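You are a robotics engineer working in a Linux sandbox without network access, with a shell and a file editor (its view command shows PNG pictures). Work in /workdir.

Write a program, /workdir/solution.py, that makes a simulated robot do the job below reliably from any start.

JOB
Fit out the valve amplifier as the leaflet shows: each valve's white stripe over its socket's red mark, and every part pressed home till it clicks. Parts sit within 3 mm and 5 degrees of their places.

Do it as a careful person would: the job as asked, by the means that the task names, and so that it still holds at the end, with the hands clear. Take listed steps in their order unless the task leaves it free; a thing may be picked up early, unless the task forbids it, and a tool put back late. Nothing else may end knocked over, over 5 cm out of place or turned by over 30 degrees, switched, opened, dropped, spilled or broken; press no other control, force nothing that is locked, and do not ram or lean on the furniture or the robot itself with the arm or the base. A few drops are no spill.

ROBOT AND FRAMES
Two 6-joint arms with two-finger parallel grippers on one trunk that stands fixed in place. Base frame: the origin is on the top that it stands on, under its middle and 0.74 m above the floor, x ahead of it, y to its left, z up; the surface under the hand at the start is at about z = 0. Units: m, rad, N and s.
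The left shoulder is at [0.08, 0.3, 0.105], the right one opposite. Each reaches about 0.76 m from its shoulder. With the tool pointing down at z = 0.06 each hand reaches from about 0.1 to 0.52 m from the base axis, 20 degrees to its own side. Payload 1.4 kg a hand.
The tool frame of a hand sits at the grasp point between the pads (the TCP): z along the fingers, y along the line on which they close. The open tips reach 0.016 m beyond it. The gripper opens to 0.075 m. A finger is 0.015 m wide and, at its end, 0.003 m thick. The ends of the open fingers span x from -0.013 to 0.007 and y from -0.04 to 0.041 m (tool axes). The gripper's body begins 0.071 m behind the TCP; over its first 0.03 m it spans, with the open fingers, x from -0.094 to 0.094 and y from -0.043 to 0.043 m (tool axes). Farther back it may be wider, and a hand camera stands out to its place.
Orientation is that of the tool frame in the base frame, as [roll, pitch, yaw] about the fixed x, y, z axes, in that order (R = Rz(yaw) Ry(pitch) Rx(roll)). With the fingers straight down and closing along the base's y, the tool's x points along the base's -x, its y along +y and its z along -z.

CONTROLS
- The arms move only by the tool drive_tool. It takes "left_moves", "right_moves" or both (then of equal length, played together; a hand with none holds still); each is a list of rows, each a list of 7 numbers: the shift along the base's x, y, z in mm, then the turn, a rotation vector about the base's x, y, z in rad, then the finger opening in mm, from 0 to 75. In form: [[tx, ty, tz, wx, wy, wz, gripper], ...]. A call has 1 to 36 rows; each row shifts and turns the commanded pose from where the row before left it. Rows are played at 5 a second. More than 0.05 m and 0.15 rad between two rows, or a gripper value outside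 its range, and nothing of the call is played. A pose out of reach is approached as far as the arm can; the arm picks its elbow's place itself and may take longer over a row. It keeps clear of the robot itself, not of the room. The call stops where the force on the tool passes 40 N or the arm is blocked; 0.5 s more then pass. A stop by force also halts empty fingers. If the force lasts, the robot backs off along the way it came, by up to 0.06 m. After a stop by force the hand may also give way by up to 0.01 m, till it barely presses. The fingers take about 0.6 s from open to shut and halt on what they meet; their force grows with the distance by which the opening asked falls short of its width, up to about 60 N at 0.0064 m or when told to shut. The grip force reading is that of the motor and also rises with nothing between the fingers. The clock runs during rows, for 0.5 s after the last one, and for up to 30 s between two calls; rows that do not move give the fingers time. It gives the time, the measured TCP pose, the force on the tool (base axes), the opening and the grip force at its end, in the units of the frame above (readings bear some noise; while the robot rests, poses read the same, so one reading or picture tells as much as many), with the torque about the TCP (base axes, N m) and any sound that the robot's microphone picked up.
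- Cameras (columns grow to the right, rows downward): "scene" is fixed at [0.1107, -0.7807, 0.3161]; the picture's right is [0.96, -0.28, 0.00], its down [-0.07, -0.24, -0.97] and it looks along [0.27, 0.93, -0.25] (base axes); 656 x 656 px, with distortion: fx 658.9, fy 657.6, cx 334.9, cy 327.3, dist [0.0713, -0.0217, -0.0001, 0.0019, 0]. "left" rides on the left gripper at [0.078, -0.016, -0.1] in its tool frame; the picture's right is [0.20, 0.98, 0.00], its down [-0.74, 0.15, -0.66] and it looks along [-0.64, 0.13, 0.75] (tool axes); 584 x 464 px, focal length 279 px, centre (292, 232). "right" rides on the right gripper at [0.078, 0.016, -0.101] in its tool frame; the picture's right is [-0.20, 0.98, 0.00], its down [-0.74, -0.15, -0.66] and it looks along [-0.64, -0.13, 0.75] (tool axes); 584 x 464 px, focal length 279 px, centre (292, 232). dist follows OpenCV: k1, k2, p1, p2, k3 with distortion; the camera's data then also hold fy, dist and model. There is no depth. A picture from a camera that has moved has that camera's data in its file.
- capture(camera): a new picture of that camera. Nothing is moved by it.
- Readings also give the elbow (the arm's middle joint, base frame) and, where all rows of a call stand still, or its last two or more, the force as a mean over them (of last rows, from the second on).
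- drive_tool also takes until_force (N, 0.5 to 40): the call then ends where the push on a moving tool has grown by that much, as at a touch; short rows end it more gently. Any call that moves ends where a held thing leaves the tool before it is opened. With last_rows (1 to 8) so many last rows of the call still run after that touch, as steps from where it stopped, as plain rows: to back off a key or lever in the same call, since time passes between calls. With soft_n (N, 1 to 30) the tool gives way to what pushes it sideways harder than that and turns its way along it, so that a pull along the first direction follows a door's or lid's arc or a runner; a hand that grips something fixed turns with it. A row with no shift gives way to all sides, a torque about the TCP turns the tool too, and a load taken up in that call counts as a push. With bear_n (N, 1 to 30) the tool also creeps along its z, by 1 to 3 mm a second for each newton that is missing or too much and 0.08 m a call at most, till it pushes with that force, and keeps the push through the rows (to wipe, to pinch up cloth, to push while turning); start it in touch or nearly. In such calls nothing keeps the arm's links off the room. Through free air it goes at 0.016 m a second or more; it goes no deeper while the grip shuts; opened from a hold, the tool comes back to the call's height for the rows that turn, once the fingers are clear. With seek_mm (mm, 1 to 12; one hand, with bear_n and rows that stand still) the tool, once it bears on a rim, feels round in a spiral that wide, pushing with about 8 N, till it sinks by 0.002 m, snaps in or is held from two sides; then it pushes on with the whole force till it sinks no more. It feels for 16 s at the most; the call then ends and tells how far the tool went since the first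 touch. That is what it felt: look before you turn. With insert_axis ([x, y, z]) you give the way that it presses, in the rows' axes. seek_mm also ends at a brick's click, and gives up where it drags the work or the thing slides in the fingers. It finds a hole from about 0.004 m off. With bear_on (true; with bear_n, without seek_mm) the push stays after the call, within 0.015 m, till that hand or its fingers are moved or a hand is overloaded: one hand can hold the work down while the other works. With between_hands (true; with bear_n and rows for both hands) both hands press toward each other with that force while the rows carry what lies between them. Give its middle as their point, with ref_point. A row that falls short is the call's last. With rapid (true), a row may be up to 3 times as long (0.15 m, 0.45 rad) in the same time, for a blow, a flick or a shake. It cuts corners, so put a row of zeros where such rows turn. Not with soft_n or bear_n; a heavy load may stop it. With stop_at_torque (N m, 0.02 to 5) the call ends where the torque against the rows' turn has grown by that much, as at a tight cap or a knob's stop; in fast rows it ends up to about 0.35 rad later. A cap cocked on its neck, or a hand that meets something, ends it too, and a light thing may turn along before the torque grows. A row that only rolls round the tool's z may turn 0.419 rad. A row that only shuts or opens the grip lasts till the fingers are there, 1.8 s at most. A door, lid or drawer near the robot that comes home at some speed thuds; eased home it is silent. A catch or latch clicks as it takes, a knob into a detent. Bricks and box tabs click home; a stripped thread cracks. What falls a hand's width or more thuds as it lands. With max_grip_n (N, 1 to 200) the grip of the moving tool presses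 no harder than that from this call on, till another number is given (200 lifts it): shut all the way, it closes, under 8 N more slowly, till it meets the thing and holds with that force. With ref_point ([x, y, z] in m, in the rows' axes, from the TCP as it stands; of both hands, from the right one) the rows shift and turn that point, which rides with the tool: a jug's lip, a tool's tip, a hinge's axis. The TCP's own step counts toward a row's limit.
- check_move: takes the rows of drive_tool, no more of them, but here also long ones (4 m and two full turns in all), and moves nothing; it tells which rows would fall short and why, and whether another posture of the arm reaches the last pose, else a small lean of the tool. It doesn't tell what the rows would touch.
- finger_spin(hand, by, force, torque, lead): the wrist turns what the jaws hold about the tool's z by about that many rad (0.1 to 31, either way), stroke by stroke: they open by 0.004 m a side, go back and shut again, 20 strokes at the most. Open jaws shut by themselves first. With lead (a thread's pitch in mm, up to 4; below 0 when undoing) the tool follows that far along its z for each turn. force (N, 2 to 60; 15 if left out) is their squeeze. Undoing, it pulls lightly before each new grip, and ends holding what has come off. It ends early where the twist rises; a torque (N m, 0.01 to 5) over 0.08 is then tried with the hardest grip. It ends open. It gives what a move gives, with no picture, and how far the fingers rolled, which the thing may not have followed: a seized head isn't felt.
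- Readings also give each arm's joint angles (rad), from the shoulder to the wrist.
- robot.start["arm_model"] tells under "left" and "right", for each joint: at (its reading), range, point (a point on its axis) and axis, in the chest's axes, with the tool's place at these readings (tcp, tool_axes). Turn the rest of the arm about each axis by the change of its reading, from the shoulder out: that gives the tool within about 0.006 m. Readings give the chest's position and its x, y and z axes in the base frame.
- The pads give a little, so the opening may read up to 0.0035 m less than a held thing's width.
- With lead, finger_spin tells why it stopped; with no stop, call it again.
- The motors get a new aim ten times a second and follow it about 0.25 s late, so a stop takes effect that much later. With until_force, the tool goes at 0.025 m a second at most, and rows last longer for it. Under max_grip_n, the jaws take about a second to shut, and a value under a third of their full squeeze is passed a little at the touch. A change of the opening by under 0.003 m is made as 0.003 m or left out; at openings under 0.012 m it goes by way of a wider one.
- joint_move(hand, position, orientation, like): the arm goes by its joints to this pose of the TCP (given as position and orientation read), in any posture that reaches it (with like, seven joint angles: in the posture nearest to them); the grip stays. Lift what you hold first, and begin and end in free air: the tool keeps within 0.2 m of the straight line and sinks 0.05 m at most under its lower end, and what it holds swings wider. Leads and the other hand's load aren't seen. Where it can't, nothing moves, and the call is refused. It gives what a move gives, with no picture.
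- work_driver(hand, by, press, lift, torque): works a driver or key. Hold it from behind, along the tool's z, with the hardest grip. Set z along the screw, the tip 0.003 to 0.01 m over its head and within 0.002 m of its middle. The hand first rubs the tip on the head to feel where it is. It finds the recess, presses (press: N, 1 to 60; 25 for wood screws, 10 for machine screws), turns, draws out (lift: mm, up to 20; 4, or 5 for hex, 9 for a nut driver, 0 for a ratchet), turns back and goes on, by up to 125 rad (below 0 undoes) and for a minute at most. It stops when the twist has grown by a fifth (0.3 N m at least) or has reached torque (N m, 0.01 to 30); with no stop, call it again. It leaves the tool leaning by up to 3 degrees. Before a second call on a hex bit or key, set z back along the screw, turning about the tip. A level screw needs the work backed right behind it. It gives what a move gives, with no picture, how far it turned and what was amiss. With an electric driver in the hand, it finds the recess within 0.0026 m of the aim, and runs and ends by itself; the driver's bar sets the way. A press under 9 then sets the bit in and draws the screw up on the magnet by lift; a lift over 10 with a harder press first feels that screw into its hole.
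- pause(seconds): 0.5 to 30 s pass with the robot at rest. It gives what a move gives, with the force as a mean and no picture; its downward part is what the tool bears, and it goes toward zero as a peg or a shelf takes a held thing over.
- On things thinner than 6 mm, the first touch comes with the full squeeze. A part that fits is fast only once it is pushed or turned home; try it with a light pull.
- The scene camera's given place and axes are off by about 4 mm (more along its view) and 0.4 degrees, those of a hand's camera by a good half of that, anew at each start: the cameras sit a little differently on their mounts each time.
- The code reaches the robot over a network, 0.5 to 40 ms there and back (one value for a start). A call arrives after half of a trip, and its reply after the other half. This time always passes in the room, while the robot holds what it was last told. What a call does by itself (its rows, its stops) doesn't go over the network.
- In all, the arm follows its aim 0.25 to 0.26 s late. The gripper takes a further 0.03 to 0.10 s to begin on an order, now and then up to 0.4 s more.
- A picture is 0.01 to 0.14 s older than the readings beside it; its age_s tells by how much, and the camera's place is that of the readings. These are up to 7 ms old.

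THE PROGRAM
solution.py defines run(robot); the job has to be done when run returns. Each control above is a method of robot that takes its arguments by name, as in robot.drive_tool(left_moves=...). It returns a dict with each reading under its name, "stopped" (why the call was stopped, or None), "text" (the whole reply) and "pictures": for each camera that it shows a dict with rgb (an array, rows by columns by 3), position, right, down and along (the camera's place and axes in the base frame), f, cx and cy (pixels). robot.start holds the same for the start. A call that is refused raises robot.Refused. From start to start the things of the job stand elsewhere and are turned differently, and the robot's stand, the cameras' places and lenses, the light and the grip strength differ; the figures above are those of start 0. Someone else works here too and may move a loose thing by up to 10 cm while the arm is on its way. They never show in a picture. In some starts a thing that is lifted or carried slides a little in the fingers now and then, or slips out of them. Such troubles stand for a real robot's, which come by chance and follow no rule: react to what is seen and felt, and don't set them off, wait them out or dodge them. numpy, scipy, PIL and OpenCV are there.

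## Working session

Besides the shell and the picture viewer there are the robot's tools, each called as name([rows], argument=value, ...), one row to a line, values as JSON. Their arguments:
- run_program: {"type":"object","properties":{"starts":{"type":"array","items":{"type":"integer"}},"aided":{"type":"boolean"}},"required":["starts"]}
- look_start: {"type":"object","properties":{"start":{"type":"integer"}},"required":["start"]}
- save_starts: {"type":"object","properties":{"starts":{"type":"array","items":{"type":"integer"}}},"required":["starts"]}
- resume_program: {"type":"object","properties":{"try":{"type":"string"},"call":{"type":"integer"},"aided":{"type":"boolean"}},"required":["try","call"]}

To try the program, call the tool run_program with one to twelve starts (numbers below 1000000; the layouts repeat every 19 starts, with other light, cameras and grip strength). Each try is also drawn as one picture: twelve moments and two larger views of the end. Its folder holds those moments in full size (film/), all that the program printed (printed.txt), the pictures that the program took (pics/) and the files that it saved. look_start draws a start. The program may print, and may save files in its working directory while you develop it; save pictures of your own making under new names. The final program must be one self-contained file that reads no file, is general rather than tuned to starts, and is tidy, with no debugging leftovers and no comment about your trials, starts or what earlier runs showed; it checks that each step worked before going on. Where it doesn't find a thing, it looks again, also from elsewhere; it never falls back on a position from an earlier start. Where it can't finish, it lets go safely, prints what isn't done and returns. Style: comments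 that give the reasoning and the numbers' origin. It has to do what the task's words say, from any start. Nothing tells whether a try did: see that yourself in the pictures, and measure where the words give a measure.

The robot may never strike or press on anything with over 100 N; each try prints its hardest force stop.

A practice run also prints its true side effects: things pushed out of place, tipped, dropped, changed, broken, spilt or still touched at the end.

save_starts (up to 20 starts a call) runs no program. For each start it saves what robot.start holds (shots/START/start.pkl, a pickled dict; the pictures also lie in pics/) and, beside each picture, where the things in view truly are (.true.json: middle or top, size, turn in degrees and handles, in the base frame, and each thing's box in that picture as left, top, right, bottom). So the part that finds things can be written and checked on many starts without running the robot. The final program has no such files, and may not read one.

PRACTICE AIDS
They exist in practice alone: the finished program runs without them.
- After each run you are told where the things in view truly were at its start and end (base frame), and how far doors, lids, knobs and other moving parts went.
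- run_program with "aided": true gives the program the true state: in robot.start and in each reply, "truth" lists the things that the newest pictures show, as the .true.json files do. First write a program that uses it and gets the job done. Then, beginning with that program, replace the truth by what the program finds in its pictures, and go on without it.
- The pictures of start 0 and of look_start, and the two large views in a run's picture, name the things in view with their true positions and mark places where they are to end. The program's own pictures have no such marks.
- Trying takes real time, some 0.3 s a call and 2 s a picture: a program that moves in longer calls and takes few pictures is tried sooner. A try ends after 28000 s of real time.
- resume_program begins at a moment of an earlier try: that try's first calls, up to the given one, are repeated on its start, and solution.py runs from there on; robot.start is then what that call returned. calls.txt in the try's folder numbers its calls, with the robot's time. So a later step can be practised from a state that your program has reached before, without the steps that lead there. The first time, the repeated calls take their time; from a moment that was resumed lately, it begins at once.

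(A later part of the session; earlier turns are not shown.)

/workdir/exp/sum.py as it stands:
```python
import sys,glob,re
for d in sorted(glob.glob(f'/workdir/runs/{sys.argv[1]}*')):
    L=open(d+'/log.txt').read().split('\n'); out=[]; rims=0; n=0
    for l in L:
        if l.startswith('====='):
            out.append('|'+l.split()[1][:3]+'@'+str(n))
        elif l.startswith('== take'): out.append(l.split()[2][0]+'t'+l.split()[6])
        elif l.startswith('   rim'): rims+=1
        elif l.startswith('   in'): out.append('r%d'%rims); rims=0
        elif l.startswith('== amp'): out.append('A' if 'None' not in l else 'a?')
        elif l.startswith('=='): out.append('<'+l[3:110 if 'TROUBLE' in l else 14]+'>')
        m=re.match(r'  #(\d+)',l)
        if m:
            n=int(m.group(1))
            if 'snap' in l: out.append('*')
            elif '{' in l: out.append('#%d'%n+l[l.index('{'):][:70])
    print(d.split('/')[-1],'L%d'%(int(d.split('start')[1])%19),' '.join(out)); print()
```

run_program(starts=[114,115,116,119,120,122], aided=true)

```text
start 114: the program ran to its end; ended at 704 s after 342 calls; force stops 0; side effects: none; picture: runs/026_start114/film.png
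truly, at the start (base frame, m): valve amplifier middle [0.295, 0.037, 0.048], turned -40.0 degrees; large valve middle [0.457, 0.292, 0.059], turned -93.0 degrees; large valve middle [0.387, 0.295, 0.059], turned -93.0 degrees; small valve middle [0.317, 0.298, 0.044], turned -93.0 degrees; shield can middle [0.366, -0.275, 0.047], turned -88.0 degrees; valve guard middle [0.521, -0.269, 0.062], turned -88.0 degrees; valve guard middle [0.439, -0.271, 0.063], turned -82.0 degrees; volume knob middle [0.182, -0.258, 0.01], turned -162.0 degrees; balance knob middle [0.242, 0.302, 0.014], turned -93.0 degrees; valve tray middle [0.352, 0.297, 0.01], turned -93.0 degrees; guard tray middle [0.411, -0.273, 0.007], turned -88.0 degrees; teal t-shirt middle [0.369, -0.532, 0.05], its own corners (two of the hem, then the upper outer ends) [[0.326, -0.63, 0.006], [0.345, -0.598, 0.005], [0.409, -0.628, 0.035], [0.394, -0.628, 0.008]], the middle of its top edge [0.391, -0.473, 0.083], 12% lying open; washing basket middle [0.375, -0.528, 0.035], turned 180.0 degrees; amplifier leaflet middle [0.62, 0.05, 0.133], turned -90.0 degrees
truly, at the end (base frame, m): valve amplifier middle [0.295, 0.037, 0.048], turned -40.0 degrees; large valve middle [0.345, -0.009, 0.102], turned -40.0 degrees; large valve middle [0.24, 0.077, 0.102], turned -40.0 degrees; small valve middle [0.292, 0.034, 0.087], turned -40.0 degrees; shield can middle [0.292, 0.034, 0.089], turned -29.0 degrees; valve guard middle [0.344, -0.009, 0.104], turned 2.0 degrees; valve guard middle [0.24, 0.077, 0.104], turned -60.0 degrees; volume knob middle [0.287, -0.029, 0.059], turned -143.0 degrees; balance knob middle [0.231, 0.017, 0.059], turned 108.0 degrees; teal t-shirt middle [0.369, -0.532, 0.05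], its own corners (two of the hem, then the upper outer ends) [[0.326, -0.63, 0.006], [0.345, -0.598, 0.005], [0.409, -0.628, 0.035], [0.394, -0.628, 0.008]], the middle of its top edge [0.391, -0.473, 0.083], 12% lying open; valve tray middle [0.352, 0.297, 0.01], turned -93.0 degrees; washing basket middle [0.375, -0.528, 0.035], turned 180.0 degrees; guard tray middle [0.411, -0.273, 0.007], turned -88.0 degrees
All parts have clicked home.

start 115: the program ran to its end; ended at 693 s after 241 calls; force stops 0; side effects: none; picture: runs/026_start115/film.png
truly, at the start (base frame, m): valve amplifier middle [0.246, 0.15, 0.048], turned -90.0 degrees; large valve middle [0.371, 0.4, 0.059], turned -89.0 degrees; large valve middle [0.301, 0.399, 0.059], turned -89.0 degrees; small valve middle [0.231, 0.398, 0.044], turned -89.0 degrees; shield can middle [0.245, -0.171, 0.047], turned -88.0 degrees; valve guard middle [0.4, -0.167, 0.062], turned -88.0 degrees; valve guard middle [0.32, -0.169, 0.062], turned -88.0 degrees; volume knob middle [-0.036, -0.147, 0.01], turned 61.0 degrees; balance knob middle [0.156, 0.397, 0.014], turned -89.0 degrees; teal t-shirt middle [0.269, -0.432, 0.05], its own corners (two of the hem, then the upper outer ends) [[0.226, -0.53, 0.006], [0.245, -0.498, 0.005], [0.309, -0.528, 0.035], [0.294, -0.528, 0.008]], the middle of its top edge [0.291, -0.373, 0.083], 12% lying open; guard tray middle [0.29, -0.17, 0.007], turned -88.0 degrees; washing basket middle [0.275, -0.428, 0.035], turned 180.0 degrees; valve tray middle [0.266, 0.399, 0.01], turned -89.0 degrees; amplifier leaflet middle [0.529, 0.132, 0.133], turned -91.0 degrees
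truly, at the end (base frame, m): valve amplifier middle [0.246, 0.15, 0.048], turned -90.0 degrees; large valve middle [0.242, 0.082, 0.102], turned -90.0 degrees; large valve middle [0.242, 0.218, 0.102], turned -90.0 degrees; small valve middle [0.231, 0.398, 0.044], turned -89.0 degrees; shield can middle [0.245, -0.171, 0.047], turned -88.0 degrees; valve guard middle [0.4, -0.167, 0.062], turned -88.0 degrees; valve guard middle [0.32, -0.169, 0.062], turned -88.0 degrees; volume knob middle [-0.036, -0.147, 0.01], turned 61.0 degrees; balance knob middle [0.156, 0.397, 0.014], turned -89.0 degrees; valve tray middle [0.266, 0.399, 0.01], turned -89.0 degrees; teal t-shirt middle [0.269, -0.432, 0.05], its own corners (two of the hem, then the upper outer ends) [[0.226, -0.53, 0.006], [0.245, -0.498, 0.005], [0.309, -0.528, 0.035], [0.294, -0.528, 0.008]], the middle of its top edge [0.291, -0.373, 0.083], 12% lying open; washing basket middle [0.275, -0.428, 0.035], turned 180.0 degrees; guard tray middle [0.29, -0.17, 0.007], turned -88.0 degrees; amplifier leaflet middle [0.529, 0.132, 0.133], turned -91.0 degrees
Looking again, since the left arm stopped: left hand out of reach, approached as far as the arm can.
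Looking again, since the left arm stopped: left hand out of reach, approached as far as the arm can.
Looking again, since the left arm stopped: left hand out of reach, approached as far as the arm can.
QUIT 'the left arm stopped: left hand out of reach, approached as far as the arm can'

start 116: the program ran to its end; ended at 759 s after 367 calls; force stops 0; side effects: none; picture: runs/026_start116/film.png
truly, at the start (base frame, m): valve amplifier middle [0.286, -0.014, 0.048], turned 10.0 degrees; large valve middle [0.448, 0.306, 0.059], turned -86.0 degrees; large valve middle [0.378, 0.302, 0.059], turned -86.0 degrees; small valve middle [0.308, 0.297, 0.044], turned -86.0 degrees; shield can middle [0.316, -0.236, 0.047], turned -87.0 degrees; valve guard middle [0.471, -0.227, 0.062], turned -87.0 degrees; valve guard middle [0.391, -0.231, 0.062], turned -87.0 degrees; volume knob middle [0.268, -0.369, 0.01], turned -55.0 degrees; balance knob middle [0.233, 0.292, 0.014], turned -86.0 degrees; valve tray middle [0.343, 0.299, 0.01], turned -86.0 degrees; guard tray middle [0.361, -0.233, 0.007], turned -87.0 degrees; teal t-shirt middle [0.369, -0.532, 0.05], its own corners (two of the hem, then the upper outer ends) [[0.326, -0.63, 0.006], [0.345, -0.598, 0.005], [0.409, -0.628, 0.035], [0.394, -0.628, 0.008]], the middle of its top edge [0.391, -0.473, 0.083], 12% lying open; washing basket middle [0.375, -0.528, 0.035], turned 180.0 degrees; amplifier leaflet middle [0.625, 0.03, 0.133], turned -90.0 degrees
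truly, at the end (base frame, m): valve amplifier middle [0.286, -0.014, 0.048], turned 10.0 degrees; large valve middle [0.353, -0.006, 0.102], turned 10.0 degrees; large valve middle [0.22, -0.03, 0.102], turned 10.0 degrees; small valve middle [0.287, -0.018, 0.087], turned 10.0 degrees; shield can middle [0.287, -0.018, 0.089], turned -87.0 degrees; valve guard middle [0.354, -0.005, 0.104], turned -15.0 degrees; valve guard middle [0.22, -0.03, 0.104], turned 14.0 degrees; volume knob middle [0.332, -0.062, 0.059], turned 146.0 degrees; balance knob middle [0.261, -0.075, 0.059], turned -136.0 degrees; teal t-shirt middle [0.369, -0.532, 0.05], its own corners (two of the hem, then the upper outer ends) [[0.326, -0.63, 0.006], [0.345, -0.598, 0.005], [0.409, -0.628, 0.035], [0.394, -0.628, 0.008]], the middle of its top edge [0.391, -0.473, 0.083], 12% lying open; valve tray middle [0.343, 0.299, 0.01], turned -86.0 degrees; washing basket middle [0.375, -0.528, 0.035], turned 180.0 degrees; guard tray middle [0.361, -0.233, 0.007], turned -87.0 degrees
All parts have clicked home.

start 119: the program ran to its end; ended at 934 s after 380 calls; force stops 0; side effects: none; picture: runs/026_start119/film.png
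truly, at the start (base frame, m): valve amplifier middle [0.328, 0.073, 0.048], turned -179.0 degrees; large valve middle [0.463, 0.275, 0.059], turned -84.0 degrees; large valve middle [0.393, 0.268, 0.059], turned -84.0 degrees; small valve middle [0.324, 0.26, 0.044], turned -84.0 degrees; shield can middle [0.329, -0.287, 0.047], turned -90.0 degrees; valve guard middle [0.484, -0.287, 0.062], turned -90.0 degrees; valve guard middle [0.404, -0.287, 0.062], turned -90.0 degrees; volume knob middle [0.161, -0.301, 0.01], turned 9.0 degrees; balance knob middle [0.249, 0.252, 0.014], turned -84.0 degrees; valve tray middle [0.358, 0.264, 0.01], turned -84.0 degrees; guard tray middle [0.374, -0.287, 0.007], turned -90.0 degrees; teal t-shirt middle [0.369, -0.532, 0.05], its own corners (two of the hem, then the upper outer ends) [[0.326, -0.63, 0.006], [0.345, -0.598, 0.005], [0.409, -0.628, 0.035], [0.394, -0.628, 0.008]], the middle of its top edge [0.391, -0.473, 0.083], 12% lying open; washing basket middle [0.375, -0.528, 0.035], turned 180.0 degrees; amplifier leaflet middle [0.631, 0.014, 0.133], turned -90.0 degrees
truly, at the end (base frame, m): valve amplifier middle [0.328, 0.073, 0.048], turned -179.0 degrees; large valve middle [0.26, 0.075, 0.102], turned -179.0 degrees; large valve middle [0.396, 0.078, 0.102], turned -179.0 degrees; small valve middle [0.328, 0.077, 0.087], turned -179.0 degrees; shield can middle [0.328, 0.077, 0.089], turned 2.0 degrees; valve guard middle [0.26, 0.075, 0.104], turned -59.0 degrees; valve guard middle [0.396, 0.078, 0.104], turned -28.0 degrees; volume knob middle [0.161, -0.301, 0.01], turned 9.0 degrees; balance knob middle [0.363, 0.129, 0.059], turned -1.0 degrees; teal t-shirt middle [0.369, -0.532, 0.05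], its own corners (two of the hem, then the upper outer ends) [[0.326, -0.63, 0.006], [0.345, -0.598, 0.005], [0.409, -0.628, 0.035], [0.394, -0.628, 0.008]], the middle of its top edge [0.391, -0.473, 0.083], 12% lying open; washing basket middle [0.375, -0.528, 0.035], turned 180.0 degrees; guard tray middle [0.374, -0.287, 0.007], turned -90.0 degrees; valve tray middle [0.358, 0.264, 0.01], turned -84.0 degrees
Looking again, since no hand can bring the volume knob to its place.
Looking again, since no hand can bring the volume knob to its place.
Looking again, since no hand can bring the volume knob to its place.
QUIT 'no hand can bring the volume knob to its place'

start 120: the program ran to its end; ended at 685 s after 320 calls; force stops 0; side effects: none; picture: runs/026_start120/film.png
truly, at the start (base frame, m): valve amplifier middle [0.375, 0.122, 0.048], turned -119.0 degrees; large valve middle [0.459, 0.371, 0.059], turned -93.0 degrees; large valve middle [0.389, 0.375, 0.059], turned -93.0 degrees; small valve middle [0.319, 0.379, 0.044], turned -93.0 degrees; shield can middle [0.325, -0.145, 0.047], turned -90.0 degrees; valve guard middle [0.48, -0.145, 0.062], turned -90.0 degrees; valve guard middle [0.4, -0.145, 0.062], turned -90.0 degrees; volume knob middle [0.116, -0.16, 0.01], turned -113.0 degrees; balance knob middle [0.244, 0.383, 0.014], turned -93.0 degrees; valve tray middle [0.354, 0.377, 0.01], turned -93.0 degrees; teal t-shirt middle [0.369, -0.432, 0.05], its own corners (two of the hem, then the upper outer ends) [[0.326, -0.53, 0.006], [0.345, -0.498, 0.005], [0.409, -0.528, 0.035], [0.394, -0.528, 0.008]], the middle of its top edge [0.391, -0.373, 0.083], 12% lying open; washing basket middle [0.375,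 -0.428, 0.035], turned 180.0 degrees; guard tray middle [0.37, -0.145, 0.007], turned -90.0 degrees; amplifier leaflet middle [0.622, 0.159, 0.133], turned -90.0 degrees
truly, at the end (base frame, m): valve amplifier middle [0.375, 0.122, 0.048], turned -119.0 degrees; large valve middle [0.339, 0.064, 0.102], turned -119.0 degrees; large valve middle [0.404, 0.183, 0.102], turned -119.0 degrees; shield can middle [0.372, 0.124, 0.089], turned -78.0 degrees; valve guard middle [0.339, 0.064, 0.104], turned -9.0 degrees; valve guard middle [0.405, 0.183, 0.104], turned -11.0 degrees; volume knob middle [0.037, -0.159, 0.01], turned -104.0 degrees; balance knob middle [0.344, 0.18, 0.059], turned -3.0 degrees; valve tray middle [0.354, 0.376, 0.01], turned -93.0 degrees; guard tray middle [0.37, -0.145, 0.007], turned -90.0 degrees; teal t-shirt middle [0.369, -0.432, 0.05], its own corners (two of the hem, then the upper outer ends) [[0.326, -0.53, 0.006], [0.345, -0.498, 0.005], [0.409, -0.528, 0.035], [0.394, -0.528, 0.008]], the middle of its top edge [0.391, -0.373, 0.083], 12% lying open; washing basket middle [0.375, -0.428, 0.035], turned 180.0 degrees
Looking again, since the silver knob is not where it was.
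Looking again, since the right arm stopped: right hand out of reach, approached as far as the arm can.
Looking again, since the right arm stopped: right hand out of reach, approached as far as the arm can.
QUIT 'the right arm stopped: right hand out of reach, approached as far as the arm can'

start 122: the program ran to its end; ended at 611 s after 309 calls; force stops 0; side effects: none; picture: runs/026_start122/film.png
truly, at the start (base frame, m): valve amplifier middle [0.317, 0.012, 0.048], turned -164.0 degrees; large valve middle [0.461, 0.268, 0.059], turned -83.0 degrees; large valve middle [0.391, 0.259, 0.059], turned -83.0 degrees; small valve middle [0.322, 0.251, 0.044], turned -83.0 degrees; shield can middle [0.31, -0.261, 0.047], turned -83.0 degrees; valve guard middle [0.464, -0.243, 0.062], turned -83.0 degrees; valve guard middle [0.385, -0.251, 0.062], turned -83.0 degrees; volume knob middle [0.226, -0.357, 0.01], turned 5.0 degrees; balance knob middle [0.247, 0.242, 0.014], turned -83.0 degrees; guard tray middle [0.355, -0.256, 0.007], turned -83.0 degrees; valve tray middle [0.356, 0.255, 0.01], turned -83.0 degrees; teal t-shirt middle [0.369, -0.532, 0.05], its own corners (two of the hem, then the upper outer ends) [[0.326, -0.63, 0.006], [0.345, -0.598, 0.005], [0.409, -0.628, 0.035], [0.394, -0.628, 0.008]], the middle of its top edge [0.391, -0.473, 0.083], 12% lying open; washing basket middle [0.375, -0.528, 0.035], turned 180.0 degrees; amplifier leaflet middle [0.629, 0.035, 0.133], turned -90.0 degrees
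truly, at the end (base frame, m): valve amplifier middle [0.316, 0.012, 0.048], turned -164.0 degrees; large valve middle [0.25, -0.003, 0.102], turned -164.0 degrees; shield can middle [0.315, 0.016, 0.089], turned -76.0 degrees; valve guard middle [0.25, -0.002, 0.104], turned -16.0 degrees; volume knob middle [0.267, 0.056, 0.059], turned 63.0 degrees; balance knob middle [0.336, 0.076, 0.059], turned 94.0 degrees; teal t-shirt middle [0.369, -0.532, 0.05], its own corners (two of the hem, then the upper outer ends) [[0.326, -0.63, 0.006], [0.345, -0.598, 0.005], [0.409, -0.628, 0.035], [0.394, -0.628, 0.008]], the middle of its top edge [0.391, -0.473, 0.083], 12% lying open; washing basket middle [0.375, -0.528, 0.035], turned 180.0 degrees; valve tray middle [0.357, 0.255, 0.01], turned -83.0 degrees; guard tray middle [0.361, -0.256, 0.007], turned -83.0 degrees
All parts have clicked home.
```

```bash
cd /workdir && python3 exp/sum.py 026
```

```text
026_start114 L0 A |fir@31 lt40 r0 * |sec@62 lt35 r0 * |sma@92 lt25 r4 * |shi@134 rt40 * r0 |fir@163 rt45 r1 * |sec@199 rt45 r2 * |bal@233 lt0 r3 * |vol@276 <relay spots> rt-5 lt0 r0 * <cpu 139>

026_start115 L1 A |fir@39 lt30 r0 * |sec@70 lt30 r3 * |sma@109 lt60 #117{'left hand out of reach, approached as far as the arm can': "row 6 (r <TROUBLE ('the left arm stopped: left hand out of reach, approached as far as the arm can',) ['run', 'fit_pa> |sma@152 lt60 #158{'left hand out of reach, approached as far as the arm can': "row 6 (r <TROUBLE ('the left arm stopped: left hand out of reach, approached as far as the arm can',) ['run', 'fit_pa> |sma@195 lt60 #201{'left hand out of reach, approached as far as the arm can': "row 6 (r <TROUBLE ('the left arm stopped: left hand out of reach, approached as far as the arm can',)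 ['run', 'fit_pa> |sma@235 lt60 #241{'left hand out of reach, approached as far as the arm can': "row 6 (r <TROUBLE ('the left arm stopped: left hand out of reach, approached as far as the arm can',) ['run', 'fit_pa> <cpu 237>

026_start116 L2 A A |fir@36 <twist 80.0> lt40 lt35 r1 * |sec@91 <twist -119.> lt30 lt30 r1 * |sma@153 lt25 r0 * |shi@183 rt35 r0 * |fir@212 rt40 r1 * |sec@244 rt40 r0 * |bal@275 lt5 r1 * |vol@307 rt0 r6 * <cpu 159>

026_start119 L5 A |fir@43 lt30 r0 * |sec@74 lt30 r0 * |sma@109 lt55 r0 * |shi@138 rt40 r0 * |fir@171 rt50 r0 * |sec@206 rt40 r1 * |bal@246 lt0 r3 * |vol@291 <relay spots> <relay spots> <TROUBLE ('no hand can bring the volume knob to its place',) ['run', 'fit_part', 'choose']> |vol@319 <relay spots> <relay spots> <TROUBLE ('no hand can bring the volume knob to its place',) ['run', 'fit_part', 'choose']> |vol@342 <relay spots> <relay spots> <TROUBLE ('no hand can bring the volume knob to its place',) ['run', 'fit_part', 'choose']> |vol@368 <relay spots> <relay spots> <TROUBLE ('no hand can bring the volume knob to its place',) ['run', 'fit_part', 'choose']> <cpu 248>

026_start120 L6 A |fir@33 lt30 r1 * |sec@65 lt30 r1 * |sma@98 lt55 r0 * |shi@129 lt45 r1 * |fir@165 lt50 r0 * |sec@202 rt45 r0 * |bal@235 lt-15 r0 * |vol@274 rt-15 <TROUBLE ('the silver knob is not where it was',) ['run', 'fit_part', 'take', 'check']> |vol@289 rt-20 #293{'right hand out of reach, approached as far as the arm can': "row 7 ( <TROUBLE ('the right arm stopped: right hand out of reach, approached as far as the arm can',) ['run', 'fit_> |vol@302 rt-20 #307{'right hand out of reach, approached as far as the arm can': "row 1 ( <TROUBLE ('the right arm stopped: right hand out of reach, approached as far as the arm can',) ['run', 'fit_> |vol@316 rt-20 #320{'right hand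 out of reach, approached as far as the arm can': "row 1 ( <TROUBLE ('the right arm stopped: right hand out of reach, approached as far as the arm can',) ['run', 'fit_> <cpu 136>

026_start122 L8 A |fir@40 lt30 r0 * |sec@73 lt30 r0 * |sma@106 lt55 r0 * |shi@144 rt35 r0 * |fir@174 rt45 r0 * |sec@206 rt40 r0 * |bal@242 lt-10 r0 * |vol@272 rt5 r0 * <cpu 130>
```

```bash
cd /workdir && ls && wc -l src/* && ls exp && ls runs | tail -20
```

```text
exp
pics
runs
shots
solution.py
src
start0
tmp
   156 src/a_geometry.py
   250 src/b_edges.py
    46 src/b_maps.py
    49 src/c_hand.py
   168 src/d_things.py
    96 src/e_belief.py
    90 src/f_chain.py
   200 src/g_arm.py
   131 src/h_cell.py
   126 src/i_plan.py
   101 src/j_grasp.py
    48 src/j_views.py
   243 src/k_search.py
   141 src/l_task.py
   136 src/m_seat.py
    75 src/n_job.py
  2056 total
armerr.py
armerr2.py
ba.py
base.py
build.py
cal_amp.py
cal_amp2.py
cal_finger.py
cal_parts.py
cal_parts2.py
calib.py
dev.py
e1.py
e2.py
e3.py
e4.py
e5.py
e6.py
e7.py
ed.py
fr.py
fr2.py
fr3.py
kin.py
lib.py
mont.py
ortho.py
plot.py
rp.py
rp1.py
rp2.py
rp3.py
rp4.py
rp5.py
rp6.py
rp7.py
rp8.py
rp9.py
show.sh
sim.py
sum.py
t1.py
t10.py
t11.py
t2.py
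t3.py
t4.py
t5.py
t6.py
t7.py
t8.py
t9.py
019_start24
019_start27
019_start31
019_start33
019_start36
020_start0
021_start0
022_start0
023_start0
024_start0
025_start100
025_start101
025_start97
025_start98
026_start114
026_start115
026_start116
026_start119
026_start120
026_start122
```

```bash
cd /workdir && cat src/a_geometry.py src/f_chain.py src/g_arm.py
```

```text
import math

import cv2
import numpy as np
from scipy.spatial.transform import Rotation

MM = 0.001
DEG = math.pi / 180
UP = np.array([0.0, 0.0, 1.0])


# ---------------------------------------------------------------- geometry
# A pose is a 4 x 4 matrix that takes a thing's own coordinates to its parent's.

def pose(position=(0, 0, 0), turn=None):
    out = np.eye(4)
    out[:3, 3] = position
    if turn is not None:
        out[:3, :3] = turn
    return out


def inverse(a):
    return pose(-a[:3, :3].T @ a[:3, 3], a[:3, :3].T)


def apply(a, points):
    return np.asarray(points) @ a[:3, :3].T + a[:3, 3]


def turn_by(vector):
    return cv2.Rodrigues(np.array(vector, float))[0]


def turn_vector(turn):
    return Rotation.from_matrix(turn).as_rotvec()


def about_z(angle):
    return turn_by([0, 0, angle])


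def upright(x, y, z=0.0, yaw=0.0):
    return pose([x, y, z], about_z(yaw))


def raised(a, by):
    return pose(by * UP) @ a


def yaw_of(a):
    return math.atan2(a[1, 0] - a[0, 1], a[0, 0] + a[1, 1])


def lean_of(a):
    return math.acos(min(1.0, a[2, 2]))


def wrap(angle):
    return (angle + math.pi) % (2 * math.pi) - math.pi


def length(v):
    return np.linalg.norm(v, axis=-1)


def unit(v):
    return v / np.maximum(length(v), 1e-12)[..., None]


def nudge(step):
    """The pose that shifts by step[:3] and turns by the rotation vector step[3:]."""
    return pose(step[:3], turn_by(step[3:]))


def step_between(a, b):
    """The step, in a's own axes, for which a @ nudge(step) is b."""
    d = inverse(a) @ b
    return np.r_[d[:3, 3], turn_vector(d[:3, :3])]


class Solid:
    """An upright cylinder (one half width) or box (two) standing on the origin of its pose."""

    def __init__(self, place, half, height):
        self.place, self.half, self.height = place, np.atleast_1d(half), height

    def moved(self, by):
        return Solid(by @ self.place, self.half, self.height)

    def middle(self):
        return apply(self.place, self.height / 2 * UP)

    def size(self):
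        """How far it reaches from its middle."""
        return math.hypot(*self.half, self.height / 2)

    def distance(self, points):
        p = (points - self.place[:3, 3]) @ self.place[:3, :3]
        rise = np.abs(p[..., 2] - self.height / 2) - self.height / 2
        if len(self.half) == 1:
            over = np.stack([np.hypot(p[..., 0], p[..., 1]) - self.half[0], rise], -1)
        else:
            over = np.concatenate([np.abs(p[..., :2]) - self.half, rise[..., None]], -1)
        return length(np.maximum(over, 0)) + np.minimum(over.max(-1), 0)

    def hides(self, eye, points):
        """Which points lie behind the solid. One on its near surface does not."""
        back = inverse(self.place)
        start = apply(back, eye)
        ray = apply(back, points) - start
        ray = np.where(np.abs(ray) < 1e-9, 1e-9, ray)
        spans = [(-start[2] / ray[:, 2], (self.height - start[2]) / ray[:, 2])]
        if len(self.half) == 1:
            a, b = (ray[:, :2] ** 2).sum(1), ray[:, :2] @ start[:2]
            root = np.sqrt(np.maximum(b * b - a * (start[:2] @ start[:2] - self.half[0] ** 2), 0))
            spans.append(((-b - root) / a, (-b + root) / a))
        else:
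            spans += [((-self.half[i] - start[i]) / ray[:, i], (self.half[i] - start[i]) / ray[:, i])
                      for i in (0, 1)]
        enter = np.maximum(np.max([np.minimum(*s) for s in spans], 0), 0)
        leave = np.minimum(np.min([np.maximum(*s) for s in spans], 0), 1)
        return (leave - enter) * length(ray) > 1.5 * MM


class Balls:
    """Something of an awkward shape, such as an arm, filled with balls."""

    def __init__(self, centres, radii):
        self.centres, self.radii = centres, radii

    def moved(self, by):
        return Balls(apply(by, self.centres), self.radii)

    def hides(self, eye, points):
        ray, ahead = points - eye, self.centres - eye
        reach = length(ray)
        along = np.clip(ahead @ (ray / reach[:, None]).T, 0, reach)
        aside = (ahead ** 2).sum(1)[:, None] - 2 * along * (ahead @ (ray / reach[:, None]).T) + along ** 2
        return (aside < self.radii[:, None] ** 2).any(0)


def cylinder(x, y, radius, low, high):
    """In millimetres, as are the other shapes of the things."""
    return Solid(upright(x * MM, y * MM, low * MM), radius * MM, (high - low) * MM)


def box(x, y, half_x, half_y, low, high):
    return Solid(upright(x * MM, y * MM, low * MM), [half_x * MM, half_y * MM], (high - low) * MM)


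def hidden(solids, eye, points):
    out = np.zeros(len(points), bool)
    for solid in solids:
        out |= solid.hides(eye, points)
    return out


# ---------------------------------------------------------------- an arm's joints

class Chain:
    """Kinematics from the robot's arm model. All methods take stacks of joint angles or poses."""

    def __init__(self, start, side):
        model = start["arm_model"][side]
        chest = pose(start["chest position"], np.array(start["chest axes"]).T)
        self.real = [i for i, axis in enumerate(model["axis"]) if any(axis)]
        self.rest, self.range = (np.array(model[key])[self.real] for key in ("at", "range"))
        self.points = apply(chest, np.array(model["point"])[self.real])
        self.axes = unit(np.array(model["axis"])[self.real] @ chest[:3, :3].T)
        self.rest_tool = chest @ pose(model["tcp"], Rotation.from_matrix(np.array(model["tool_axes"]).T).as_matrix())
        self.cross = np.cross(np.eye(3), self.axes[:, None])

    def links(self, joints):
        """How each link has moved since the rest posture."""
        angle = (joints - self.rest)[..., None, None]
        out = np.zeros(joints.shape + (4, 4))
        out[..., :3, :3] = np.eye(3) + np.sin(angle) * self.cross + (1 - np.cos(angle)) * (self.cross @ self.cross)
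        out[..., :3, 3] = self.points - (out[..., :3, :3] @ self.points[..., None])[..., 0]
        out[..., 3, 3] = 1
        for i in range(1, 6):
            out[..., i, :, :] = out[..., i - 1, :, :] @ out[..., i, :, :]
        return out

    def tool(self, joints):
        return self.links(joints)[..., 5, :, :] @ self.rest_tool

    def pivots(self, links):
        return (links[..., :3, :3] @ self.points[..., None])[..., 0] + links[..., :3, 3]

    def slopes(self, links):
        """For each joint, how the TCP shifts and turns with it."""
        axes = (links[..., :3, :3] @ self.axes[..., None])[..., 0]
        tcp = (links[..., 5:, :, :] @ self.rest_tool)[..., :3, 3]
        return np.concatenate([np.cross(axes, tcp - self.pivots(links)), axes], -1)

    def slack(self, joints):
        """The least angle that is left to a joint's end. The reach that is left till the arm is
        straight counts as an angle at a lever of 0.2 m."""
        shoulder, elbow, wrist = np.moveaxis(self.pivots(self.links(joints))[..., 1:4, :], -2, 0)
        reserve = length(elbow - shoulder) + length(wrist - elbow) - length(wrist - shoulder)
        return np.minimum(np.minimum(joints - self.range[:, 0], self.range[:, 1] - joints).min(-1), reserve / 0.2)

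    def solve(self, goals, seeds=None):
        """Joint angles for the tool poses, and whether each was met. The elbow stays up."""
        goals = np.reshape(goals, (-1, 4, 4))
        joints = np.tile(self.rest, (len(goals), 1))
        if seeds is None:
            out = goals[:, :2, 3] - self.points[0, :2]
            rest = self.rest_tool[:2, 3] - self.points[0, :2]
            joints[:, 0] += self.axes[0, 2] * wrap(np.arctan2(out[:, 1], out[:, 0]) - math.atan2(rest[1], rest[0]))
        else:
            joints[:] = seeds
        busy = np.arange(len(goals))
        for _ in range(25):
            links = self.links(joints[busy])
            tool = links[:, 5] @ self.rest_tool
            # A turn counts as the way that it makes at a lever of 0.2 m.
            miss = np.c_[goals[busy, :3, 3] - tool[:, :3, 3],
                         0.2 * turn_vector(goals[busy, :3, :3] @ tool[:, :3, :3].transpose(0, 2, 1))]
            slopes = self.slopes(links) * [1, 1, 1, 0.2, 0.2, 0.2]
            step = np.linalg.solve(slopes @ slopes.transpose(0, 2, 1) + 1e-5 * np.eye(6), slopes @ miss[..., None])[..., 0]
            step /= np.maximum(1, np.abs(step).max(1) / 0.5)[:, None]
            joints[busy] = np.clip(joints[busy] + step, self.range[:, 0] - 0.2, self.range[:, 1] + 0.2)
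            busy = busy[length(miss) > 0.02 * MM]
            if not len(busy):
                break
        met = np.ones(len(goals), bool)
        met[busy] = False
        return joints, met


def tool_turn(heading, tilt):
    """The tool's axes when it leans by tilt from straight down toward heading, jaws level.

    With a tilt above zero the hand's camera is on the low side.
    """
    angles = np.stack(np.broadcast_arrays(-np.asarray(tilt), heading), -1)
    return Rotation.from_euler("yz", angles).as_matrix() @ np.diag([-1.0, 1.0, -1.0])


def poses(positions, turns):
    positions = np.asarray(positions)
    out = np.zeros(np.broadcast_shapes(positions.shape[:-1], turns.shape[:-2]) + (4, 4))
    out[..., :3, :3], out[..., :3, 3], out[..., 3, 3] = turns, positions, 1
    return out


# ---------------------------------------------------------------- an arm

class Trouble(Exception):
    """A step did not work out; the text says what was seen or felt."""


# How far the arm's foot, the joints' readings and the camera's mount are off at the outset, and
# what is left over when these are known. That rest changes with the posture.
FOOT_SHIFT, FOOT_TURN = np.array([7.0, 7.0, 2.5]), np.array([0.5, 0.8, 0.4])
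OFFSET_SPREAD = np.diag((np.array([0.6, 0.6, 1.0, 2.0, 1.7, 3.2]) * DEG) ** 2)
LENS_SPREAD = spread_of(2.2, 0.3)
WOBBLE_SPREAD = spread_of(0.8, 0.22)
# Half the backlash of each joint. Those that gravity loads always rest on one side of theirs.
BACKLASH = np.array([0.16, 0.02, 0.04, 0.02, 0.05, 0.12]) * DEG
WIDE_OPEN = 75 * MM
# Enough for a firm push on a part; a valve's glass bears it.
GRIP_FORCE = 45.0
# N m a radian that a joint pushes with when it trails its aim, from pushes against a fixed thing.
STIFFNESS = np.array([80.0, 80.0, 80.0, 10.5, 10.5, 10.5])


class Arm:
    """Joint angles are true ones, as far as they are known, except read and aim: the motors' own."""

    def __init__(self, cell, side):
        self.cell, self.side, self.sign = cell, side, 1 if side == "left" else -1
        self.chain = Chain(cell.state, side)
        self.base = self.chain.points[0] * [1, 1, 0]
        self.pedestal = [Solid(pose(self.base), 0.05, 0.06), Solid(pose(self.base + 0.06 * UP), 0.068, 0.09)]
        self.take_readings()
        self.blank = Picture(cell.state["pictures"][side])
        mount = inverse(self.chain.tool(self.read)) @ self.blank.read
        mask_own_hand(self.blank, mount, 0.0)
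        self.foot = cell.belief.add(np.eye(4), spread_of(FOOT_SHIFT, FOOT_TURN, self.base))
        self.offsets = cell.belief.add(np.zeros(6), OFFSET_SPREAD)
        self.backlash = cell.belief.add(np.zeros(6), np.diag(BACKLASH ** 2))
        self.wobble = cell.belief.add(np.eye(4), WOBBLE_SPREAD)
        self.lens = cell.belief.add(mount, LENS_SPREAD)
        self.palm = palm_balls(mount[:3, 3])
        self.aim, self.lag = self.read, np.zeros(6)
        self.order, self.load, self.calibrations = WIDE_OPEN, None, 0
        # High up on its own side, out of the other's way.
        self.parking = pose(self.base + [0.2, 0.1 * self.sign, 0.27], tool_turn(25 * DEG * self.sign, 30 * DEG))
        self.parked = self.solve(self.parking)[0]

    def reading(self, name):
        return np.array(self.cell.state[f"{self.side}_{name}"])

    def take_readings(self):
        """The tool's pose is given more finely than the joints, so these are worked out from it."""
        tool = pose(self.reading("position"), Rotation.from_euler("xyz", self.reading("orientation")).as_matrix())
        self.read = self.chain.solve(tool, self.reading("joint angles")[self.chain.real])[0][0]

    def opening(self):
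        return float(self.reading("gripper_width"))

    def joints(self):
        return self.read + self.offsets.value + self.backlash.value

    def tool(self, joints):
        return self.foot.value @ self.chain.tool(joints) @ self.wobble.value

    def place(self):
        return self.tool(self.joints())

    def camera(self):
        return self.place() @ self.lens.value

    def unknowns(self):
        return [self.foot, self.offsets, self.backlash, self.wobble]

    def solve(self, goals, seeds=None):
        """Joint angles for true tool poses, and the angle left to a joint's end (-1: not met)."""
        joints, met = self.chain.solve(inverse(self.foot.value) @ goals @ inverse(self.wobble.value), seeds)
        return joints, np.where(met, self.chain.slack(joints - self.offsets.value), -1.0)

    def balls(self, joints, opening):
        """Centres and radii of balls that fill the arm: fingers first, then palm, then links."""
        links = self.foot.value @ self.chain.links(joints)
        tool = links[..., 5, :, :] @ self.chain.rest_tool
        hand = np.vstack([finger_balls(opening), self.palm])
        centres = [hand[:, :3] @ np.swapaxes(tool[..., :3, :3], -1, -2) + tool[..., None, :3, 3]]
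        at = self.chain.pivots(links)
        axis = links[..., 4, :3, :3] @ self.chain.axes[4]
        # The wrist's two motors, the forearm, and the outer part of the upper arm.
        wrist = [at[..., 4, :] + 0.035 * axis, at[..., 4, :], (at[..., 3, :] + at[..., 4, :]) / 2]
        bones = [at[..., a, :] + share * (at[..., b, :] - at[..., a, :])
                 for a, b in ((3, 2), (2, 1)) for share in np.linspace(0, 0.85, 6)]
        centres.append(np.stack(wrist + bones, -2))
        return np.concatenate(centres, -2), np.r_[hand[:, 3], np.full(len(wrist), 0.036), np.full(len(bones), 0.045)]

    def shape(self):
        return Balls(*self.balls(self.joints(), self.opening()))

    def play(self, aims, rest=1, **options):
        """Aims the motors at these postures, one to a row. Returns why the arm stopped, if it did."""
        before = self.read
        tools = self.chain.tool(np.array([self.aim, *aims]))
        rows = [np.r_[(b[:3, 3] - a[:3, 3]) / MM, turn_vector(b[:3, :3] @ a[:3, :3].T)] for a, b in zip(tools, tools[1:])]
        rows = [[float(x) for x in (*row, self.order / MM)] for row in rows + [np.zeros(6)] * rest]
        for first in range(0, len(rows), 36):
            moves = {f"{self.side}_moves": rows[first:first + 36]}
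            state = self.cell.take(self.cell.robot.drive_tool(**moves, **options))
            stop = state["stopped"] or next((key for key in state if "out of reach" in key), None)
            if stop:
                break
        self.aim = self.read if stop else np.array([self.aim, *aims])[-1]
        self.forget(self.read - before)
        if self.load and ("left the tool" in str(stop) or self.opening() < 8 * MM):
            lost, self.load = self.load, None
            self.cell.things.remove(lost)
            self.fingers(min(WIDE_OPEN, (2 * lost.kind.widest + 12) * MM))
            raise Trouble(f"the {lost.kind.name} has left the hand")
        return stop

    def move(self, aims):
        """Plays a move through free air."""
        stop = self.play(aims)
        if stop:
            raise Trouble(f"the {self.side} arm stopped: {stop}")
        # Friction leaves the joints a little off by chance; a load keeps them off. Averaging tells which.
        self.lag = self.lag + 0.3 * (self.aim - self.read - self.lag)

    def grips(self, kind):
        """The pads give up to 3.5 mm, and a valve's glass is 2 mm slimmer than its widest part."""
        return -6 * MM < self.opening() - 2 * kind.widest * MM < 4 * MM

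    def forget(self, move):
        """What the pictures told of the passing errors holds the less, the more the joints move."""
        keep = 0.97 * math.exp(-length(move))
        self.cell.belief.fade(self.wobble, keep, WOBBLE_SPREAD)
        self.wobble.value = nudge(keep * step_between(np.eye(4), self.wobble.value))
        self.cell.belief.fade(self.backlash, 0.8 * np.exp(-np.abs(move) / BACKLASH), np.diag(BACKLASH ** 2) / 2)
        self.backlash.value = np.clip(self.backlash.value - move, -BACKLASH, BACKLASH)

    def aims_for(self, goals):
        joints, slack = self.solve(np.asarray(goals), self.joints())
        if slack.min() < 0:
            raise Trouble(f"the {self.side} arm does not reach")
        return joints - self.offsets.value + self.lag

    def follow(self, corners, gap):
        """Goes by the joints through these postures, slowly at the two ends and where the gap is small."""
        corners = np.array([self.aim + self.offsets.value - self.lag, *corners])
        path = np.vstack([np.linspace(a, b, 2 + int(np.abs(b - a).max() / 0.02)) for a, b in zip(corners, corners[1:])])
        tools = self.chain.tool(path)
        turns = length(turn_vector(tools[1:, :3, :3] @ tools[:-1, :3, :3].transpose(0, 2, 1)))
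        steps = np.maximum(length(np.diff(tools[:, :3, 3], axis=0)), 0.3 * turns) + 1e-9
        rows = np.r_[0, np.cumsum(steps / np.clip(1.5 * gap(path[1:]), 10 * MM, 35 * MM))]
        speeds = np.r_[0.4, 0.8, np.ones(int(rows[-1])), 0.8, 0.4]
        marks = rows[-1] * np.cumsum(speeds) / speeds.sum()
        self.move(np.array([np.interp(marks, rows, angles) for angles in path.T]).T - self.offsets.value + self.lag)

    def go(self, goal, pace=12 * MM):
        """Goes straight to a true pose of the tool."""
        here = self.place()
        step = step_between(here, goal)
        count = max(1, math.ceil(max(length(step[:3]), 0.3 * length(step[3:])) / pace))
        self.move(self.aims_for([here @ nudge(step * (i + 1) / count) for i in range(count)]))

    def rise(self, height):
        """Goes straight up by this much, or as far as the joints allow."""
        goals = np.array([raised(self.place(), lift) for lift in np.linspace(0, height, 12)])
        self.go(goals[np.argmin(np.r_[self.solve(goals[1:], self.joints())[1] > 0.01, False])])

    def settle(self, goal, point, within):
        """Goes to a pose till a point of the tool's frame is within that distance of it sideways.

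        Each move ends about 0.7 mm off by chance, so a few tries do more than fine corrections.
        """
        for _ in range(5):
            self.go(goal)
            miss = apply(self.place(), point) - apply(goal, point)
            if length(miss[:2]) < within and abs(miss[2]) < 2 * within:
                break

    def lead(self, joints, force):
        """How far the aims have to lead for the TCP to push straight down with this force.

        The wrist is far softer than the shoulder. A push that is simply aimed lower tips the hand
        and shoves it outward.
        """
        return -force * self.chain.slopes(self.chain.links(joints))[..., 2] / STIFFNESS

    def push(self, start, force, rows):
        """Pushes straight down with this force, below the motors' tool pose start."""
        sunk = self.chain.tool(self.read)[2, 3] - start[2, 3]
        joints = self.chain.solve(raised(start, sunk), self.read)[0][0]
        return self.play(np.linspace(self.aim, joints + self.lag + self.lead(joints, force), rows + 1)[1:], rest=2)

    def ease_off(self, start):
        """Takes the strain out of the arm, so that it does not spring when the fingers open."""
        self.push(start, 0.0, 7)
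        self.play(np.linspace(self.aim, self.read, 3)[1:])

    def fingers(self, opening):
        self.order = opening
        self.play([], rest=2, max_grip_n=GRIP_FORCE)
```

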